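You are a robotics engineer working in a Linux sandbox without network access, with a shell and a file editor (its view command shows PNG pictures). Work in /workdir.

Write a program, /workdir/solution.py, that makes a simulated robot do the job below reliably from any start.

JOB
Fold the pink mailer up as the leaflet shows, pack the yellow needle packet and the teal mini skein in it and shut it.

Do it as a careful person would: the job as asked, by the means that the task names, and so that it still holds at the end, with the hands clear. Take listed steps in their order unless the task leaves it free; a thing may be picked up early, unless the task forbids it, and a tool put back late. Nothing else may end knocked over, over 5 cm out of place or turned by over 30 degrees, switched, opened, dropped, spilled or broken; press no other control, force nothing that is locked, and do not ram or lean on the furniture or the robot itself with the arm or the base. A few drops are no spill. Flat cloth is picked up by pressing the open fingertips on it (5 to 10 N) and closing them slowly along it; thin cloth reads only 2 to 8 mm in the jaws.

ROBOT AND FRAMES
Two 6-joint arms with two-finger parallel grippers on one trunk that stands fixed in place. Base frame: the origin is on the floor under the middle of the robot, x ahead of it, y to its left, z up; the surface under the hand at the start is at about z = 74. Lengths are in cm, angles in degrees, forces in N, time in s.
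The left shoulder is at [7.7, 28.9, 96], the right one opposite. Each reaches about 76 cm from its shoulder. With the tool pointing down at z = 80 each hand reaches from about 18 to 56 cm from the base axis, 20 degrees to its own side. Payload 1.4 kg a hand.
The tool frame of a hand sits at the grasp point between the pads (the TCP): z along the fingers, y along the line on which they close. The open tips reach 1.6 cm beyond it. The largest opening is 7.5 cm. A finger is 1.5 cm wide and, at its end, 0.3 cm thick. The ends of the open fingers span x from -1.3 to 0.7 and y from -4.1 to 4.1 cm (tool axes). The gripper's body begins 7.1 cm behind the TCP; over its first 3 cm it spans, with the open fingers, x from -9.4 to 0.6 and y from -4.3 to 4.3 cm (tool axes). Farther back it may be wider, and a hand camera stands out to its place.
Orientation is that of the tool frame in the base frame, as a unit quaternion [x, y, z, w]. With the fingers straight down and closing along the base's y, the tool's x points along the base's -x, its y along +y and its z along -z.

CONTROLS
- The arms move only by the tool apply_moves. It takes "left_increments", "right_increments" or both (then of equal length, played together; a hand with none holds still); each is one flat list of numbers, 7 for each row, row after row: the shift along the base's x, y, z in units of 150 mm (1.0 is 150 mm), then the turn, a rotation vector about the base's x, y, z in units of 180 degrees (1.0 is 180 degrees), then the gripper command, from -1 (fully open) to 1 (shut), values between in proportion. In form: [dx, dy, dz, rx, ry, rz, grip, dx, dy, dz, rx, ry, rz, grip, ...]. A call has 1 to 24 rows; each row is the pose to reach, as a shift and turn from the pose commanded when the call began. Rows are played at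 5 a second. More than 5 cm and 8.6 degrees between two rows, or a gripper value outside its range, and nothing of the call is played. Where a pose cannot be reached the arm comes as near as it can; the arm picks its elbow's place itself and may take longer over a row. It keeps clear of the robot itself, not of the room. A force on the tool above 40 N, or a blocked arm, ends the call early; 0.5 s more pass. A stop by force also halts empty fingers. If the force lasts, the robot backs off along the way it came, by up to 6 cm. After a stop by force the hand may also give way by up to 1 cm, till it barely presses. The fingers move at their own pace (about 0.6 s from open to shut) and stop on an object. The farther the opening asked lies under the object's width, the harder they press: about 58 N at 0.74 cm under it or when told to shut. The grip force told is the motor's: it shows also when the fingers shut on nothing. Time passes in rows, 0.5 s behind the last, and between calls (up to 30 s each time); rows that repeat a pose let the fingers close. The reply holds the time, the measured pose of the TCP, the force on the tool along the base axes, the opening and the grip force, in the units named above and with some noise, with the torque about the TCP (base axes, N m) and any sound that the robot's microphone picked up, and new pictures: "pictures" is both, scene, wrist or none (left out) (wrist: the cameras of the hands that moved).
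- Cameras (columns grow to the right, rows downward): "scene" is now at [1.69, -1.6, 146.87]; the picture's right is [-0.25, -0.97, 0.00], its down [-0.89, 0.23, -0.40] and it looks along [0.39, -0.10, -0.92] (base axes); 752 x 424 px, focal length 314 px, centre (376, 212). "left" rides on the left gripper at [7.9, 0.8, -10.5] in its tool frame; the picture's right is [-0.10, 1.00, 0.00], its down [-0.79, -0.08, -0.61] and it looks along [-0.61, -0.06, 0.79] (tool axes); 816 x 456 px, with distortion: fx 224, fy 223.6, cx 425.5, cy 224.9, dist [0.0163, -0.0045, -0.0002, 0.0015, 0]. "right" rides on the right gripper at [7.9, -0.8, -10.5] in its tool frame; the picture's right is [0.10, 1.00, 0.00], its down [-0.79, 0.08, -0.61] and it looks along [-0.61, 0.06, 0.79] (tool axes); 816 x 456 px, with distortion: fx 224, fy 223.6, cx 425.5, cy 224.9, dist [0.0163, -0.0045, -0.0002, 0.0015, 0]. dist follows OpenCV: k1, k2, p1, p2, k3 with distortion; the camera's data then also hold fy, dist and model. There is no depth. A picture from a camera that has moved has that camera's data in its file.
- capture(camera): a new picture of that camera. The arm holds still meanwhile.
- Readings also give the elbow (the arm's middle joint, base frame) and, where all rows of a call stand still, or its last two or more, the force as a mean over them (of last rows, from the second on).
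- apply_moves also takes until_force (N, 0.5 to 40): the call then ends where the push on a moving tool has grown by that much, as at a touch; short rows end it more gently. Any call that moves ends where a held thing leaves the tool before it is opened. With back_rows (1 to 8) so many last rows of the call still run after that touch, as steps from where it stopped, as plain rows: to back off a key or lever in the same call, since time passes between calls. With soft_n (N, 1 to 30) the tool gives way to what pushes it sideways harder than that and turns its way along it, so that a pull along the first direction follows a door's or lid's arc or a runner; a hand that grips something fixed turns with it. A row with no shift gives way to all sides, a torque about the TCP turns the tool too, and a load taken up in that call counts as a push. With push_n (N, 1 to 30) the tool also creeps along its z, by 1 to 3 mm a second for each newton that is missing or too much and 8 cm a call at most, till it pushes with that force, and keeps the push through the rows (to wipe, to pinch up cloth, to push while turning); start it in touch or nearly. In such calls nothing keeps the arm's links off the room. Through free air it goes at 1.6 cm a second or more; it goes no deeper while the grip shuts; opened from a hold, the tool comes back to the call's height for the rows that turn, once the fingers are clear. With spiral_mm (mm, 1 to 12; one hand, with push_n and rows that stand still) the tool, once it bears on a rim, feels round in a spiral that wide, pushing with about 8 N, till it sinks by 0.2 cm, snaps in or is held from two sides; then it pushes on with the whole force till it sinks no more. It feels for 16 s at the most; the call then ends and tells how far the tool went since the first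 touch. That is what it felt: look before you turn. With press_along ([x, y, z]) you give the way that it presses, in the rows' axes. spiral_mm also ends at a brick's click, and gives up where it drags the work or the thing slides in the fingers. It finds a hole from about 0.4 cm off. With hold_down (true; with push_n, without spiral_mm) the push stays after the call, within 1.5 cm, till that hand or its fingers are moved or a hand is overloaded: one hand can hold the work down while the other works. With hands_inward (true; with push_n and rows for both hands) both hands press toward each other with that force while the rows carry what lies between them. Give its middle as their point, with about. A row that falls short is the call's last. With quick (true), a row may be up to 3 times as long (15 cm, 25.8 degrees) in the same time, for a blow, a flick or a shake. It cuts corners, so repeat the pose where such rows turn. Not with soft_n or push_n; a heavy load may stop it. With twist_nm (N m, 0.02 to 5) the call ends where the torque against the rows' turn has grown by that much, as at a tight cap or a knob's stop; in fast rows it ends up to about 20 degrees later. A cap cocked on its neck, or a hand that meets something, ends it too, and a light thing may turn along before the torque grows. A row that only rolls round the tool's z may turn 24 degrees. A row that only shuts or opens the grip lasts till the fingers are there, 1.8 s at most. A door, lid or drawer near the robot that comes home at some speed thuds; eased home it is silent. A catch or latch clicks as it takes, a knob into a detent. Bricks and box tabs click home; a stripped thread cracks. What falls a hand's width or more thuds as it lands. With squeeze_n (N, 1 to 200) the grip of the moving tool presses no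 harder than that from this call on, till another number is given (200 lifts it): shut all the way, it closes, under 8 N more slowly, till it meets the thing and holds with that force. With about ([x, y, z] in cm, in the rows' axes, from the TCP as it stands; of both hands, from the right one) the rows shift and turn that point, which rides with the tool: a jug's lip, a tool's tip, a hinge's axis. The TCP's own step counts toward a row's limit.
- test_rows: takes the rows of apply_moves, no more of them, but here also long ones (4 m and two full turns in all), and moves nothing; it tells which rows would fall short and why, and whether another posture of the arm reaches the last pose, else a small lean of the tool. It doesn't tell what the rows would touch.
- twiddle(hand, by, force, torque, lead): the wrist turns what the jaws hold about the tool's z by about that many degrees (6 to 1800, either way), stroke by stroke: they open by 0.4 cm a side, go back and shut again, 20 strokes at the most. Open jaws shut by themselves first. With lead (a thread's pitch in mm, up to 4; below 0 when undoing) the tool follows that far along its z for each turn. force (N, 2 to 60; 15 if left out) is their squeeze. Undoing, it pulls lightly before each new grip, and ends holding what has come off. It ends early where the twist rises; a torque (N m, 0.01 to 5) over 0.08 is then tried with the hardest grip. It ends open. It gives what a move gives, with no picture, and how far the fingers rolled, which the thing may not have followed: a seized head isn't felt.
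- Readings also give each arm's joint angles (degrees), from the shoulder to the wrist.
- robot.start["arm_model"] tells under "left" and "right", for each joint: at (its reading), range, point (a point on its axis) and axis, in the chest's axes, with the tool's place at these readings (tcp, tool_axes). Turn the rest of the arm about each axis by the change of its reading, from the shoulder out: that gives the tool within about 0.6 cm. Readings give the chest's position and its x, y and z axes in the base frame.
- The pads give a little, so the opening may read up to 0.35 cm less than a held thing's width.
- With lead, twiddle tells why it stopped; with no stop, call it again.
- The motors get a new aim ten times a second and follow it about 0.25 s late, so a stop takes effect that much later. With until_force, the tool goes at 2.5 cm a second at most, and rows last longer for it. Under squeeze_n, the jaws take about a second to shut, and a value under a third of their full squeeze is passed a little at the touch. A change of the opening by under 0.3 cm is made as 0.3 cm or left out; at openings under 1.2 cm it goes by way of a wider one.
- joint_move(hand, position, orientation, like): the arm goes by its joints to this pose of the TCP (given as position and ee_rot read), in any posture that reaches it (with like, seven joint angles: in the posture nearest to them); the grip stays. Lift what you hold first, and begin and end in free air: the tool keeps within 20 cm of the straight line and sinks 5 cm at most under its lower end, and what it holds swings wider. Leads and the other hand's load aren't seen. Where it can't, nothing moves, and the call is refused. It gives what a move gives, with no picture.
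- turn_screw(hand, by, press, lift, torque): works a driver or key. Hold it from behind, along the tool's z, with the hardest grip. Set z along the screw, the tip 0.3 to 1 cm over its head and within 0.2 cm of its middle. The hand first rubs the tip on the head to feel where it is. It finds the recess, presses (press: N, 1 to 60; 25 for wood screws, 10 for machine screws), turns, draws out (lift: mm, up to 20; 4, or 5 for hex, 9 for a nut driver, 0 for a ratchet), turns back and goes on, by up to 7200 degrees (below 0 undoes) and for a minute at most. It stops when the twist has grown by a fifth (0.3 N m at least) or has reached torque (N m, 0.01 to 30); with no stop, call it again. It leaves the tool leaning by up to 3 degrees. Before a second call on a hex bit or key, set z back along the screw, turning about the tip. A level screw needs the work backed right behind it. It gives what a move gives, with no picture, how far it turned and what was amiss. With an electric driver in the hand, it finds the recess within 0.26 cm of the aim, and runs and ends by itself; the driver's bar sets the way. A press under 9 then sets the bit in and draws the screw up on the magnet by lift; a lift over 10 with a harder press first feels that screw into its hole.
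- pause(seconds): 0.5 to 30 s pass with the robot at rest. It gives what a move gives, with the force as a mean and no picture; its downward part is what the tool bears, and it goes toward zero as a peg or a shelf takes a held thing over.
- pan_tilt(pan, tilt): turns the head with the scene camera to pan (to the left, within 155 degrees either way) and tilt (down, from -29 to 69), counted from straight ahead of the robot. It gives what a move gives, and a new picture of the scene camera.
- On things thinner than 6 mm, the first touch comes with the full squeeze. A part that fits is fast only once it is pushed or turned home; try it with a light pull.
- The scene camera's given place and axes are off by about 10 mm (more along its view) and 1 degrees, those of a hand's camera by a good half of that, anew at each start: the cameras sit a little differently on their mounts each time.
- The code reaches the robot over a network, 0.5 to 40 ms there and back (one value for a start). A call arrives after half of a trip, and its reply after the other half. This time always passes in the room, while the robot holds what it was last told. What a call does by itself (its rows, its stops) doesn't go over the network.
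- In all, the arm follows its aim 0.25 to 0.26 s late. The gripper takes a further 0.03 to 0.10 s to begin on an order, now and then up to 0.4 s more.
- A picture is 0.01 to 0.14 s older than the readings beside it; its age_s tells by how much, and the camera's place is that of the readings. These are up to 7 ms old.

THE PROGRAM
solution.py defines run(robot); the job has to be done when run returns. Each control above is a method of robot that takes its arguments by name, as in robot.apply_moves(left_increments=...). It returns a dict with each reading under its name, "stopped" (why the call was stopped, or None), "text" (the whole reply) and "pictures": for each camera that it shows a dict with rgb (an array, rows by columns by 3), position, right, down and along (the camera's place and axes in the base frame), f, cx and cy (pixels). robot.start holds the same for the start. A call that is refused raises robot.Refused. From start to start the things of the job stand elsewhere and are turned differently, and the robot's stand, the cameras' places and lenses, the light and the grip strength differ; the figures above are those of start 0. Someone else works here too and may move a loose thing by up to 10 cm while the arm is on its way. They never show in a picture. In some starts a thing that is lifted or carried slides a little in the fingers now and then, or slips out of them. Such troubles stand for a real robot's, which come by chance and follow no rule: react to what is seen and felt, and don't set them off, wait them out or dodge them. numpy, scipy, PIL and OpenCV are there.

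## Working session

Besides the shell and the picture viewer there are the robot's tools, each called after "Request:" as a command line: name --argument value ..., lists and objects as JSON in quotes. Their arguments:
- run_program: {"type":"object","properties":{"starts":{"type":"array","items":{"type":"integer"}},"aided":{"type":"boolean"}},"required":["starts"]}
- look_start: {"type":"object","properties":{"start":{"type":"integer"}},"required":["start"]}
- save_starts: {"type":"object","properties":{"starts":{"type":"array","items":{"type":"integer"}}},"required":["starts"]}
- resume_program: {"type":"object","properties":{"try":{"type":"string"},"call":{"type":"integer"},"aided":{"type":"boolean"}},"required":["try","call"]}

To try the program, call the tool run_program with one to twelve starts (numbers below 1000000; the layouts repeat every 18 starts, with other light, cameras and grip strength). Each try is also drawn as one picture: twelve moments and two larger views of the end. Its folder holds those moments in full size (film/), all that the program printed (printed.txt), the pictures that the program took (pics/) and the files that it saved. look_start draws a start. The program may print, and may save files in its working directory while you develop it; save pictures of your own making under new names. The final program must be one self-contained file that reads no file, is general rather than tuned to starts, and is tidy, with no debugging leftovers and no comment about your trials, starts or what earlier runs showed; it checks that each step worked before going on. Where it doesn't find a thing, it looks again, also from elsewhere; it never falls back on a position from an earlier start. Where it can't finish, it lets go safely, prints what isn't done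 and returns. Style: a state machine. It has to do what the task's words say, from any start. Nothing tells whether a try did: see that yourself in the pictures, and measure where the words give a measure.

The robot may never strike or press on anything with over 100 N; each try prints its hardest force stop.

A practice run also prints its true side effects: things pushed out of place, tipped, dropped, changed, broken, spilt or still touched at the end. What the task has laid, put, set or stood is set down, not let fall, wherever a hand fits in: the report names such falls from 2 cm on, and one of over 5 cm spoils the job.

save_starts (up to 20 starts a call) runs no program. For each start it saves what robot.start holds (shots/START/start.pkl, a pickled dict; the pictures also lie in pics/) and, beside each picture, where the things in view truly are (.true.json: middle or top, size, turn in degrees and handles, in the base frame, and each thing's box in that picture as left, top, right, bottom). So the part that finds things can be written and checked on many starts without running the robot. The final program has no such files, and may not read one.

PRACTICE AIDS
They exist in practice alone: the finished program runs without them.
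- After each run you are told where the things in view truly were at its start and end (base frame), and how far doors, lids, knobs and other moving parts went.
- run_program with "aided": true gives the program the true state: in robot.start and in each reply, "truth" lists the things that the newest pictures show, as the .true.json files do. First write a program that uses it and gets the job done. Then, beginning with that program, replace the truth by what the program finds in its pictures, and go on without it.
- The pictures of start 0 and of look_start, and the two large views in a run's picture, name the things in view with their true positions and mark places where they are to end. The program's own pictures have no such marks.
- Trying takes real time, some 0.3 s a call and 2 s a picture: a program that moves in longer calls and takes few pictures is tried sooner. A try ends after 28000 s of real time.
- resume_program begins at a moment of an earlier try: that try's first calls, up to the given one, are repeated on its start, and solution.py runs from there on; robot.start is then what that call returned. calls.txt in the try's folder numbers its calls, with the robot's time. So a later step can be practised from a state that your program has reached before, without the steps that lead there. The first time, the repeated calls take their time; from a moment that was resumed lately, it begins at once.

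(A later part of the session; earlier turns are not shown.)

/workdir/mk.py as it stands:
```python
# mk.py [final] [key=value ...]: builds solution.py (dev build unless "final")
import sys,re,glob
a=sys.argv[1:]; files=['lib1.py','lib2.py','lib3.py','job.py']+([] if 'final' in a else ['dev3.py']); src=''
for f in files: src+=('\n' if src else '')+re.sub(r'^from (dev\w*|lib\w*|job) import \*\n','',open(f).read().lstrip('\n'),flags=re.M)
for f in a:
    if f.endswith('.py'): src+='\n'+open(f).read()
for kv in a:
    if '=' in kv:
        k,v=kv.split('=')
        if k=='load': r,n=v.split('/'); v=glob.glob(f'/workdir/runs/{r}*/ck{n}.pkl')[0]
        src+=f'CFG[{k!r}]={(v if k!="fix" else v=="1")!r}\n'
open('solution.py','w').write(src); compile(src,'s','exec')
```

```bash
cd /workdir; ls; wc -l lib1.py lib2.py lib3.py job.py dev3.py mk.py
```

```text
V.pkl
__pycache__
c.sh
cap.py
crop.py
d.sh
dev.py
dev2.py
dev3.py
dry.py
dry2.py
exp
film.pkl
fit1.pkl
geo.py
hand.py
job.py
keep
lg.sh
lib1.py
lib2.py
lib3.py
mk.py
mont.py
old
opt.py
pics
pin.py
pp.py
pr.sh
runs
shots
show.py
sm.sh
solution.py
start0
t1.py
t10.py
t11.py
t12.py
t2.py
t3.py
t4.py
t5.py
t6.py
t7.py
t8.py
t9.py
t_item.py
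tab.py
top.py
v
x.sh
  198 lib1.py
  445 lib2.py
  206 lib3.py
  851 job.py
   90 dev3.py
   12 mk.py
 1802 total
```

```bash
cd /workdir; cat job.py
```

```text
from lib3 import *

# ---------------------------------------------------------------- the job
# Points and attitudes are written for the right hand; Rig.on mirrors them for the left.

SQUARE = -90.
WALLS_X, TRAY_X = 44., 36.5
HINGE = np.array([0, 5.9, 6.455])
PALM = np.array([.4, 0, -7.])
MOST_TRIES = {'align': 9, 'lift_edge': 7, 'shut': 3}


def cos_sin(degrees):
    return np.cos(np.radians(degrees)), np.sin(np.radians(degrees))


def item_pose(place, tilt, height, width):
    """The hand's pose at an item that lies at x, y, yaw; tilt is its orientation relative to the item."""
    R = turn(2, place[2]) @ tilt
    return Pose([place[0], place[1], TABLE + height] - R @ TIP, R, width)


def differ(first, second, distance, angle):
    """Whether two places (x, y, yaw) of an item differ by more than this."""
    return np.hypot(*(first - second)[:2]) > distance or abs(wrap(2 * (first[2] - second[2]))) > 2 * angle


def side_wall_point(angles, distance):
    """u, v, z of a point on the inner side wall, this far from its crease, and the wall's direction there."""
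    point, direction = np.array([9.33, 0, CARD / 2]), 0
    for angle, length in zip(angles, (6.3, .7, distance)):
        direction += angle
        point = point + length * np.insert(cos_sin(direction), 1, 0)
    return point, direction


def plan_mask(polygons, margin):
    """What these polygons cover from above, with a margin in cm, on the grid PLAN_X, PLAN_Y."""
    mask = np.zeros(PLAN_X.shape, np.uint8)
    for polygon in polygons:
        cv2.fillPoly(mask, [np.round(2 * (polygon[:, 1::-1] - [PLAN_Y[0, 0], PLAN_X[0, 0]])).astype(np.int32)], 1)
    return cv2.dilate(mask, cv2.getStructuringElement(cv2.MORPH_ELLIPSE, (int(4 * margin) + 1,) * 2)) > 0


class Job(Rig):
    """State machine. Each state does one step; then the robot looks, and what it sees decides the next state."""

    def __init__(self, robot):
        super().__init__(robot)
        self.items, self.locked, self.tries = {}, set(), collections.Counter()
        self.outcomes, self.exits, self.clicks = [{}], {}, 0
        self.table, self.flat_x, self.near_edge, self.calibrated = None, None, None, False

    def call(self, control, **arguments):
        reply = super().call(control, **arguments)
        self.clicks += reply['text'].count('click')
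        return reply

    # ------------------------------------------------------------ state machine

    def run(self):
        state = self.next_state()
        while state and self.tries[state] < MOST_TRIES.get(state[0], 5):
            self.tries[state] += 1
            self.step(state)
            state = self.next_state()
        if state:
            undone = ['folding the mailer'] * (len(self.locked) < 2 or state[0].startswith('bend'))
            undone += [f'packing the {name}' for name in ITEMS if not self.is_packed(name)] + ['shutting the lid']
            print('Gave up at the step', *state, '- not done:', ', '.join(undone))
        else:
            print('Done: the mailer is folded, packed and shut.')

    def step(self, state):
        self.outcomes = [{}]
        if not self.attempt(getattr(self, state[0]), *state[1:]):
            self.back_off()
        self.withdraw()
        if self.calibrated:
            self.attempt(self.review)

    @staticmethod
    def attempt(action, *arguments, **named):
        """Does something that may go wrong; tells whether it ran through."""
        try:
            action(*arguments, **named)
        except (Trouble, ValueError, cv2.error) as trouble:
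            print(action.__name__, *arguments, 'was cut short:', trouble)
            return False
        return True

    def next_state(self):
        angle = self.belief.angle
        if self.table is None:
            return 'explore',
        if not self.calibrated:
            return 'calibrate',
        if self.tries['shut',] and angle('lid') > 64:
            return None if angle('lid') > 83 else ('press_lid',)
        for name in ITEMS:
            if name not in self.items:
                return 'search', name
            if not self.is_packed(name) and self.is_in_the_way(name):
                return 'park', name
        if angle('back') < 20:
            return ('lift_back',) if self.stands_at(self.flat_x, 1.3, 3) else ('align',)
        if all(angle(panel) < 45 for panel in PANELS if 'ear' in panel):
            if angle('back') < 62 or angle('front') < 30 and not self.stands_at(WALLS_X, 3, 8):
                return 'set_back',
            if angle('front') < 62:
                return 'raise_front',
        if len(self.locked) < 2:
            if not self.stands_at(WALLS_X + 1, 4, 9):
                return 'shift', WALLS_X
            sides = [side for side in ('right', 'left') if side not in self.locked]
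            for side in sides:
                if min(angle(side + ' back ear'), angle(side + ' front ear')) < 60 and angle(side + ' outer') < 35:
                    return 'fold_ears', side
            if not self.tries['square_up',]:
                return 'square_up',
            flat = sum(angle(f'{sides[0]} {panel}') for panel in ('outer', 'top', 'inner')) < 7
            return 'lift_edge' if flat else 'roll_side', sides[0]
        if angle('lid') > 8:
            return 'reopen',
        if angle('flap') < 52:
            return 'bend_flap',
        for side in ('right', 'left'):
            if angle(side + ' wing') < 87:
                return 'bend_wing', side
        if not self.stands_at(TRAY_X, 2, 6):
            return 'shift', TRAY_X
        for name in ITEMS:
            if not self.is_packed(name):
                return 'pack', name
        return 'shut',

    def stands_at(self, x, within, within_yaw):
        pose = self.belief.x[Belief.POSE]
        return abs(pose[0] - x) < within and abs(pose[1]) < 1.5 * within and abs(wrap(pose[5] - SQUARE)) < within_yaw

    def foresee(self, *outcomes):
        """Notes how the step may leave the panels; it may also leave them as they are."""
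        self.outcomes = [*outcomes, {panel: self.belief.angle(panel) for panel in outcomes[0]}]

    # ------------------------------------------------------------ looking

    def lookout(self, side):
        """A pose beside the mailer from which the hand's camera sees all of it."""
        x, y = self.belief.frame()[0][:2]
        R = turn(2, SQUARE) @ attitude(10, 20, 10)
        R = R if side == 'right' else R * np.outer([1, -1, 1], [1, -1, 1])
        tip = [np.clip(x, 34, 47) - 5, np.clip(y, -10, 10) + 19 * SIGN[side], TABLE + 14]
        return Pose(tip - R @ TIP, R, 7.5)

    def move_aside(self):
        self.move(squeeze=200, **{side: Pose([28, 40 * s, 102], DOWN, 7.5) for side, s in SIGN.items()})

    def back_off(self):
        """Eases off, loosens the grip and draws back each hand that has no way out of its own."""
        for side, arm in self.arms.items():
            if side not in self.exits:
                now = self.pose(side).moved(width=min(7.5, self.reading[side + '_grip_width'] + 1.5))
                self.attempt(self.move, step=1.5, squeeze=200, **{side: [now, now.moved([0, 0, 3] - 5 * now.R[:, 2])]})

    def withdraw(self):
        """Takes the working hand away from the mailer, then the one that holds it."""
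        for side in sorted(SIGN, key=lambda side: side in self.exits):
            for path in self.exits.pop(side, []) + [self.lookout(side)]:
                self.attempt(self.move, step=1.5 if isinstance(path, list) else 3, squeeze=200, **{side: path})
        for side in SIGN:
            self.attempt(self.get_in_step, side)

    def review(self):
        """Finds out where the mailer and the items are and how the panels stand."""
        belief = self.belief
        views = [self.view(camera) for camera in ('scene', 'left', 'right')]
        belief.unsettle(1.5)
        belief.choose(views, self.outcomes)
        if belief.misfit(views[0]) > .12:
            belief.locate(views[0])
            belief.choose(views, self.outcomes)
        sights = [(view, *belief.camera(view)) for view in views]
        for name in () if self.tries['shut',] else ITEMS:
            place = find_item(name, sights)
            to_beat = item_support(name, self.items[name], sights) + 6 if name in self.items else 0
            if place is not None and item_support(name, place, sights) > max(to_beat, 0):
                self.items[name] = place

    def glance(self, camera):
        """Looks again just before a touch."""
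        belief, view = self.belief, self.view(camera)
        start, before = None, belief.frame()[0]
        belief.loosen(.2, .5)
        if belief.misfit(view) > .06:
            self.wait(1.5)
            view = self.view(camera)
        if belief.misfit(view) > .06:
            belief.loosen(1, 2)
            start = belief.aim_cameras([view])
        x, cov, _ = belief.fit([view], (8, 5, 3, 3), start)
        if belief.misfit(view, x) > .12 or np.linalg.norm(belief.frame(x)[0] - before) > 2:
            raise Trouble('the mailer is no longer where it was')
        belief.x, belief.cov = x, cov

    def explore(self):
        """Finds the blank, and how much of the table is free."""
        self.move_aside()
        pan, tilt = ((0, 60), (0, 50), (20, 60), (-20, 60), (0, 68))[self.tries['explore',] - 1]
        self.call('pan_tilt', pan=pan, tilt=tilt)
        view = self.view('scene')
        self.belief = Belief()
        self.belief.locate(view)
        self.belief.fit_silhouette([view], {})
        self.belief.update([view], (12, 8, 5, 3, 3))
        if self.belief.misfit(view) > .12:
            raise Trouble('the blank is not in view')
        seen = view.plan(np.any(list(view.colours.values()), 0), *self.belief.camera(view)) > .5
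        seen = cv2.morphologyEx(seen.astype('u1'), cv2.MORPH_CLOSE, np.ones((5, 5), 'u1'))
        seen = cv2.morphologyEx(seen, cv2.MORPH_OPEN, np.ones((9, 9), 'u1'))
        outline = max(cv2.findContours(seen, cv2.RETR_EXTERNAL, cv2.CHAIN_APPROX_SIMPLE)[0], key=cv2.contourArea)
        self.table = cv2.fillPoly(np.zeros_like(seen), [cv2.convexHull(outline)], 1) > 0
        ahead, strip = PLAN_X[:, 0], abs(PLAN_Y[0]) < 13
        self.near_edge = ahead[self.table[:, strip].all(1).argmax()]
        far = np.append(ahead[(ahead > 56) & (seen[:, strip].mean(1) < .85)], 90)[0]
        self.flat_x = float(np.clip(max(min(far - 32, 32.5), self.near_edge + 5), 30.5, 34))

    def calibrate(self):
        """Looks at the flat blank from many sides to learn how far hands and cameras are from their readings."""
        x, y = self.belief.frame()[0][:2]
        middle = np.array([np.clip(x, 37, 42), np.clip(y, -6, 6), TABLE])
        for side, s in SIGN.items():
            views = []
            for u, v, z, yaw, inward, ahead in ((10, -3, 13, 20, 0, 0), (9, 1, 8, 80, 15, 0), (6, 3, 7, 40, 35, 10),
                                                (6, 0, 8, -10, 30, 0), (9, 0, 7, 0, -10, 20), (12, 3, 18, 90, 40, -5)):
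                R = turn(2, SQUARE) @ attitude(yaw, inward, ahead) * np.outer([1, -s, 1], [1, -s, 1])
                self.move(**{side: Pose(middle + [v, s * u, z] - R @ TIP, R, 7.5)})
                views.append(self.view(side))
            self.move(**{side: self.lookout(side)})
            if not self.belief.calibrate(views):
                self.belief, self.table = Belief(), None
                raise Trouble(f'the views of the {side} hand do not fit together')
        self.calibrated = True

    # ------------------------------------------------------------ the items

    def is_packed(self, name):
        origin, frame = self.belief.frame()
        u, v = (self.items[name][:2] - origin[:2]) @ frame[:2, :2] if name in self.items else (99, 99)
        return self.tries['shut',] > 0 or len(self.locked) == 2 and abs(u) < 8 and abs(v) < 5.3

    def work_area(self):
        """Where the mailer and the hands will pass, on the grid PLAN_X, PLAN_Y."""
        area = (abs(PLAN_Y) < 28) | (abs(PLAN_Y) < 35) & (PLAN_X > 42)
        if self.belief.angle('back') < 20:
            now, trial = self.belief.x[Belief.POSE], self.belief.x.copy()
            for part in np.linspace(0, 1, 13):
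                trial[Belief.POSE] = now + part * ([self.flat_x, 0, *now[2:5], SQUARE] - now)
                area |= plan_mask(self.belief.polygons(trial), 1.5)
        return area

    def is_in_the_way(self, name):
        if self.choose_grasp(name) is None:
            return True
        return len(self.locked) < 2 and np.any(self.work_area() & plan_mask(item_faces(name, self.items[name]), 0))

    def reaches(self, side, pose):
        """Whether the arm gets to this pose with room to spare and clear of the robot's stand."""
        q = self.joints_for(side, pose)
        return joint_margin(q) > 4 and q[2] > 28 and clears_stand(side, q)

    def meets_mailer(self, pose):
        """Whether a hand in this pose is too near to a raised panel."""
        origin, frame = self.belief.frame()
        rim = rim_points(np.zeros(3), self.belief.x[Belief.ANGLES])[1]
        x, y, z = ((origin + rim[rim[:, 2] > 1] @ frame.T - pose.p) @ pose.R).T
        beside = (x > np.maximum(1.3 * z - 3.5, -10.5)) & (x < np.where(z < -9, 11.5, 1.5))
        return np.any(beside & (abs(y) < 6) & (z < 2.5))

    def choose_grasp(self, name, spot=None):
        """The hand, flip and tilt that suit best to carry the item to a spot, else to the tray; None if none does."""
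        place, options = self.items[name], []
        side = 'left' if place[1] > 0 else 'right'
        ways = itertools.product((0, 180), (15, 0, 32, -15, 45, -32), (0, 10, -10, 20, -20, 30, -30))
        for flip, lean, sway in ways if spot else ((0, 32, 0), (180, 32, 0)):
            tilt = turn(2, flip) @ turn(0, sway) @ turn(1, -lean) @ DOWN
            low, high = item_pose(place, tilt, .8, 6.5), item_pose(place, tilt, 7, 6.5)
            goal = item_pose((*(spot or (TRAY_X - 1, 18 * SIGN[side])), -flip), tilt, .8, 6.5)
            path = [high] + [low.toward(goal, part) for part in np.linspace(0, 1, 9)]
            if all(self.reaches(side, pose) for pose in path) and not any(map(self.meets_mailer, (low, high))):
                options.append((abs(lean - 15) + 5 * abs(sway) + abs(wrap(place[2] + flip)) / 4, flip, tilt))
        return (side, *min(options, key=lambda option: option[0])[1:]) if options else None

    def take(self, name, grasp):
        """Grips the item where it lies and lifts it a little; tells where that was."""
        if grasp is None:
            raise Trouble(f'no hand gets at the {name}')
        side, _, tilt = grasp
        place = self.items.pop(name)
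        self.move(**{side: item_pose(place, tilt, 7, 6.5)})
        view = self.view(side)
        found = find_item(name, [(view, *self.belief.camera(view))])
        if found is not None:
            self.items[name] = found.copy()
            found[2] = place[2] + wrap(2 * (found[2] - place[2])) / 2
        if found is None or differ(found, place, 3, 20):
< truncated lines 306-588 >
... cos_sin(angle)
            ahead = np.interp(angle, (0, 140), (0, 25) if end > 0 else (22, -8))
            inward = np.interp(angle, (0, 60), (40, 30)) if end > 0 else 30
            radius = np.interp(angle, (-16, 30), (4.2, 3.5))
            point = np.add([9 + radius * c + .5 * s, end * (6.3 - radius * s + .5 * c), 2.3], shift)
            return self.on(side, point, attitude(-75, inward, ahead), 0, (-force * s, -force * c * end, 0))

        self.hold_base(OTHER[side], 2, .5)
        for end, ear in ears.items():
            if self.belief.angle(ear) > 60:
                continue
            if end > 0:
                self.move(**{side: [at(end, -26, shift=(8, -4, 7)), at(end, -26, shift=(5, 0, 1))]})
            else:
                self.move(**{side: at(end, -16, shift=(0, 0, 6))})
            self.move(step=1.5, **{side: at(end, -26 if end > 0 else -16)})
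            self.move(step=.8, **{side: [at(end, angle, 2) for angle in (15, 30, 45, 60, 75, 90, 110, 125, 143)]})
            self.wait(10)
            self.move(step=1.2, **{side: [at(end, angle) for angle in (120, 100, 80, 55)]})
            self.move(**{side: at(end, 55, shift=(2, 0, 6))})

    def square_up(self):
        """Pulls back and front wall upright by two ears, so that the side walls will roll over the ears."""
        self.foresee({'back': 84, 'front': 84})
        grips = {side: (end, np.clip(self.belief.angle(wall), 71, 84), self.belief.angle(f'{side} {wall} ear'))
                 for side, end, wall in (('left', 1, 'back'), ('right', -1, 'front'))}

        def at(side, width, upright, out=0, force=0):
            end, wall, ear = grips[side]
            tilt, ear = turn(0, 0 if upright else end * (wall - 90)), 90 if upright else ear
            R, (c, s) = tilt @ turn(2, end * (90 - ear)) @ attitude(0, 0, 42 if end > 0 else 20), cos_sin(ear)
            point = [0, end * 5.9, .15] + tilt @ [9 + 3.4 * c, -end * 3.4 * s, 3.2] - out * R[:, 2]
            return self.on(side, point, R, width, (0, 0, -force))

        self.move(**{side: at(side, 3.5, False, 7) for side in SIGN})
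        self.move(step=1.2, **{side: at(side, 3.5, False) for side in SIGN})
        self.move(squeeze=200, **{side: at(side, 0, False) for side in SIGN})
        self.move(step=.5, **{side: at(side, 0, True, force=5) for side in SIGN})
        self.wait(5)
        self.move(**{side: [at(side, 3, True), at(side, 3, True, 7)] for side in SIGN})

    def lift_edge(self, side):
        """Bends the edge of the side panels up, so that a fingertip gets under it."""
        self.foresee({side + ' inner': 13})
        self.pinch_up(side, (16.33, -2), (1, 0), 6.07, attitude(0, 0, 28), 1, 36, behind=.5)

    def roll_side(self, side):
        """Raises the side panels, rolls them over the ears and presses the tabs into their slots."""
        self.foresee(*(dict(zip((side + ' outer', side + ' top', side + ' inner'), angles))
                       for angles in ((90, 88, 92), (50, 38, 65), (25, 10, 20), (0, 0, 12))))
        if self.locked:
            self.hold_tray(OTHER[side], WALLS_X)
        else:
            self.hold_base(OTHER[side], 3, .5)
        if self.belief.angle(side + ' outer') < 35:
            self.scoop_side(side)
        else:
            self.push_side_upright(side)
        self.move(step=.5, **{side: self.on_inner_wall(side, (90, 95, 30), 2.8, 18, 32, 5.6, 5, 1.5)})
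        self.wait(6)
        self.move(step=.6, **{side: [self.on_inner_wall(side, (90, 95, 48), 3.3, 6, 36, 4.4, 3, 1, .6),
                                     self.on_inner_wall(side, (90, 92, 58), 3.8, 0, 38, 3.7, 2, 0, 1.2)]})
        self.press_tabs(side)

    def on_inner_wall(self, side, angles, distance, inward, ahead, width, force, pull=0., v=-.5):
        """The pose in which the inner fingertip pushes the inner side wall round, this far from its crease."""
        point, direction = side_wall_point(angles, distance)
        c, s = cos_sin(direction)
        return self.on(side, point + [.35 * s, v, -.35 * c], turn(1, inward) @ attitude(0, 0, ahead), width,
                       (pull * c - force * s, 0, pull * s + force * c), fingertip(1, width))

    def scoop_side(self, side):
        """Slides a fingertip under the side panels, swings them up and bends them over the ears."""
        def scoop(outer, bend, gap=0., force=0., depth=.9):
            point, direction = side_wall_point((outer, bend / 2, bend / 2), 6.07)
            c, s = cos_sin(max(direction, 51))
            point += [gap - depth * c + .45 * s, -.5, -depth * s - .45 * c]
            point[2] = max(point[2], floor)
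            return self.on(side, point, attitude(0, 52), 0, (-force * s, 0, force * c))

        floor, roll = .8, functools.partial(self.on_inner_wall, side)
        self.move(**{side: scoop(0, 12, 1.2).moved((0, 0, 4), 0)})
        self.glance(side)
        floor = self.feel_table(side, scoop(0, 12, 1.2))
        self.move(step=.5, **{side: [scoop(0, 8, 1), scoop(0, 10, 0, 1), scoop(5, 22, 0, 1.5), scoop(15, 26, 0, 1.5)]})
        self.move(step=.8, **{side: [
            scoop(25, 28, 0, 1.5, 1.1), roll((40, 14, 14), 4.6, 50, 10, 0, 1.5), roll((55, 8, 20), 3.8, 48, 20, 3.5, 2),
            roll((70, 8, 20), 2.9, 46, 25, 7.5, 2.5, -1), roll((88, 8, 20), 2, 45, 28, 7.5, 3, -1)]})
        self.move(step=.5, **{side: [
            roll((90, 25, 22), 2.1, 42, 30, 7.5, 5, 1), roll((90, 50, 22), 2.3, 36, 30, 7.5, 5.5, 1.5),
            roll((90, 75, 24), 2.5, 28, 30, 6.6, 5.5, 1.5)]})

    def push_side_upright(self, side):
        """Pushes a side wall that has sprung back upright with the outer finger, and closes the other on its top."""
        def at(outer, force=0, out=0):
            (c, s), R = cos_sin(outer), turn(1, 45) @ attitude(0, 0, 28)
            point = np.array([9.33 + 4.9 * c + .3 * s, -.5, .15 + 4.9 * s - .3 * c]) - out * R[:, 2]
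            return self.on(side, point, R, 7.5, (-force * s, 0, force * c), fingertip(-1, 7.5))

        start = self.belief.angle(side + ' outer') - 15
        self.move(**{side: at(start, out=6)})
        self.glance(side)
        self.move(step=1, **{side: [at(start)] + [at(outer, 2) for outer in np.linspace(start, 90, 5)[1:]]})
        self.move(step=.5, **{side: self.on_inner_wall(side, (90, 75, 24), 2.5, 28, 30, 3.8, 5.5, 1.5)})

    def press_tabs(self, side):
        """Swings the inner wall home with the jaws and presses on the wall's top with the palm, till both tabs click."""
        def palm(width, height=0.):
            pose = self.on(side, (min(9.65 - width / 2, 9), -3.3, 7.3 + height), attitude(0, 0, 48), tip=PALM)
            return pose.moved(width=width, force=push)

        def bear(width, wanted, squeeze):
            for _ in range(3):
                missing = [0, 0, -wanted] + np.array(self.reading[side + '_force'])
                push[:] += np.clip(.8 * missing, [-3, -3, -12], [3, 3, 6])
                self.move(step=.3, squeeze=squeeze, **{side: palm(width)})
                if self.reading[side + '_force'][2] > wanted - 3:
                    break

        push = np.zeros(3)
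        self.move(step=1, squeeze=200, **{side: palm(3.7, .6)})
        self.move(step=.4, **{side: palm(0, .3)})
        self.wait(2)
        if self.reading[side + '_grip_width'] < .55:
            raise Trouble('the side wall is not between the jaws')
        self.move(step=.3, squeeze=7, **{side: palm(0)})
        bear(0, 27, 7)
        for width, squeeze in ((1.25, 200), (0, 200), (0, 7)) * 5 + ((1.5, 200),):
            self.wait(3)
            if self.tabs_are_home(side):
                break
            bear(width, 33, squeeze)
        if self.tabs_are_home(side):
            bear(1.25, 28, 200)
            self.wait(8)
        push[:] = 0
        self.move(step=1, squeeze=200, **{side: [palm(1.5), palm(2.6, 1)]})
        self.move(**{side: palm(2.6, 7)})
        self.tabs_are_home(side)

    def tabs_are_home(self, side):
        """Whether two more clicks were heard; if so, notes that this side is locked and square."""
        if side not in self.locked and self.clicks >= 2:
            self.locked.add(side)
            self.outcomes, self.clicks = [{}], 0
            self.belief.expect('front', 89.5, .02)
            self.belief.expect('back', 88, 1)
            for panel in ('outer', 'top', 'inner', 'back ear', 'front ear'):
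                self.belief.expect(f'{side} {panel}', 90, .02)
        return side in self.locked

    # ------------------------------------------------------------ the lid

    def lid_lean(self):
        return self.belief.angle('back') + self.belief.angle('lid') - 90

    def bend_flap(self):
        """Takes the tuck flap by its corner and creases it, leaning the lid back to make room for the hand."""
        self.foresee({'flap': 62, 'lid': -10}, {'flap': 25, 'lid': -5})

        def at(lid, flap, width=0., out=0):
            tilt = turn(0, lid + flap)
            R = tilt @ attitude(90, 55, 0)
            return self.on('right', HINGE + turn(0, lid) @ [0, 0, 11.43] + tilt @ [5, 0, 1.6] - out * R[:, 2], R, width)

        self.hold_tray('left', TRAY_X)
        lid, flap = self.lid_lean(), self.belief.angle('flap')
        self.move(right=[self.on('right', (19, 2, 20), attitude(60, 35, 0), 3.5), at(lid, flap, 3.5, 6)])
        self.glance('right')
        self.move(step=1.5, right=at(lid, flap, 3.5))
        self.move(squeeze=200, right=at(lid, flap))
        self.move(step=1.5, right=[at(lid + part * (-35 - lid), flap + part * (115 - flap))
                                   for part in np.linspace(.1, 1, 10)])
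        self.wait(3)
        self.move(step=1.5, right=[at(-15, 90), at(-5, 75), at(0, 62)])
        self.move(right=[at(0, 60, 3), at(0, 60, 3, 8), self.on('right', (19, 0, 20), attitude(60, 35, 0))])

    def bend_wing(self, side):
        """Pushes a wing round from behind, following the lid as it gives way, and pinches it nearly flat on the lid."""
        self.foresee({side + ' wing': 94, 'lid': -10}, {side + ' wing': 55, 'lid': -10})

        def at(angle, force=0, out=0):
            give = np.interp(angle, (0, 25, 65, 95), (0, .9, 1, .55)) * most if force else 0
            tilt, (c, s) = turn(0, np.interp(angle, (95, 140), (self.lid_lean() - 1 + give, -18))), cos_sin(angle)
            point, R = np.array([8.2 + 4 * c + .3 * s, .3 * c - 4 * s, 4.4]), tilt @ attitude(90, 72, 0)
            width = np.interp(angle, (30, 75, 110, 140, 157), (1.3, 7, 6.8, 4, 1.8))
            push = force * np.array([-s, -max(c, 0), 0]) * (angle < 130)
            return self.on(side, HINGE + tilt @ point - out * R[:, 2], R, width, push, fingertip(1, width))

        most = np.interp(self.belief.angle(side + ' wing'), (3, 12, 45), (14, 6, 1))
        self.hold_tray(OTHER[side], TRAY_X)
        self.move(**{side: [self.on(side, (21, 6, 14), attitude(90, 55, 0), 3), at(-28, out=5)]})
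        self.glance(side)
        self.move(step=1.5, **{side: at(-28)})
        self.move(step=.8, squeeze=200, **{side: [at(angle, 3) for angle in (*range(0, 151, 10), 157)]})
        self.wait(5 + 8 * self.tries['bend_wing', side])
        self.move(step=1.5, **{side: [at(angle) for angle in (140, 120, 100, 80)]})
        self.move(**{side: at(80, out=8)})

    def shut(self):
        """Pinches flap and lid between two fingertips, swings the flap in behind the front wall, presses the lid home."""
        self.foresee({'lid': 91, 'flap': 88}, {'lid': 45, 'flap': 72}, {'lid': 15, 'flap': 70})

        def fork(lid, flap, width=None, force=3, height=0.):
            pitch = np.interp(lid, (-10, 0, 10, 20, 30, 40, 69), (-5, -18, -18, -15, -3, 10, 40))
            normal, crease = turn(0, lid)[:, 1], HINGE + turn(0, lid) @ [0, 0, 11.43]
            point = crease + turn(0, lid + flap) @ [0, CARD / 2, 4.4]
            width = width or ((crease - point) @ normal + CARD / 2) / (turn(0, pitch)[:, 1] @ normal)
            return self.on('right', point + [0, 0, height], attitude(90, 38, pitch), width, (0, 0, -force),
                           TIP + [0, width / 2, 0])

        lid, flap = self.lid_lean(), self.belief.angle('flap')
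        self.move(right=[self.on('right', (14, 2, 24), attitude(70, 30, 0), 7), fork(lid, flap, 7, 0, 2.5)])
        self.glance('right')
        self.move(step=.6, right=[fork(lid, flap, 7, 0), fork(lid + 3, (flap + 98) / 2, 7, 2), fork(lid + 7, 98, 7)])
        self.move(step=.6, right=[fork(lid + 10, 102)] + [
            fork(angle, np.interp(angle, (10, 20, 40, 50), (104, 108, 118, 120)))
            for angle in (10, 20, 30, 40, 50, 58, 64, 69) if angle > lid + 14])
        if self.miss('right')[2] > .55:
            self.move(step=1, right=[fork(58, 110, 7.5, 0), fork(35, 85, 7.5, 0), fork(20, 70, 7.5, 0, 3)])
            raise Trouble('the lid does not go down')
        self.push_lid_home([self.on_lid(74, 26, 4.6, 4), self.on_lid(78, 12, 5, 5), self.on_lid(80, 6, 7.5, 5)])

    def reopen(self):
        """Takes the flap of a lid that hangs half shut between the jaws, and bends the lid back."""
        self.foresee({'lid': 0, 'flap': 55}, {'lid': 25, 'flap': 50})
        start, flap = self.lid_lean(), self.belief.angle('flap')

        def at(lid, width=None, out=0):
            R = turn(0, min(lid + flap, 50)) @ attitude(90, 50, 0)
            point = HINGE + turn(0, lid) @ [0, 0, 11.43] + turn(0, lid + flap) @ [4, 0, 2.6] - out * R[:, 2]
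            return self.on('right', point, R, width or 5.4 * cos_sin(max(lid + flap - 50, 0))[1])

        self.hold_side_wall('left')
        self.move(right=[self.on('right', (19, 0, 20), attitude(60, 35, 0), 7.5), at(start, 7.5, 7)])
        self.glance('right')
        self.move(step=1.5, right=at(start, 7.5))
        self.move(step=.8, squeeze=200, right=[at(lid) for lid in np.linspace(start, -50, 12)])
        self.wait(15)
        self.move(step=1.5, right=[at(lid) for lid in (-35, -20, -8)])
        self.move(right=[at(-8, 5), at(-8, 5, 8), self.on('right', (19, 0, 20), attitude(60, 35, 0))])

    def press_lid(self):
        """Presses down a lid whose flap is already behind the front wall."""
        self.foresee({'lid': 91, 'flap': 88})
        above = self.on_lid(self.lid_lean(), 5, 7.5, 0)
        self.move(right=[self.on('right', (14, 0, 18), attitude(70, 30, 0), 7.5), above.moved((0, 0, 3))])
        self.glance('right')
        self.push_lid_home([above])

    def on_lid(self, lid, ahead, width, force):
        """The pose in which the rear fingertip presses on the lid at this angle."""
        return self.on('right', HINGE + turn(0, lid) @ [0, CARD / 2, 7], attitude(90, 38, ahead), width,
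                       (0, 0, -force), TIP - [0, width / 2, 0])

    def push_lid_home(self, lead_in):
        force = 5 + 3 * self.tries['press_lid',]
        self.move(step=.6, right=lead_in + [self.on_lid(88, 5, 7.5, force)])
        self.wait(12)
        self.move(step=1, right=self.on_lid(90, 5, 7.5, 0).moved((0, 0, 5)))


def run(robot):
    Job(robot).run()
```

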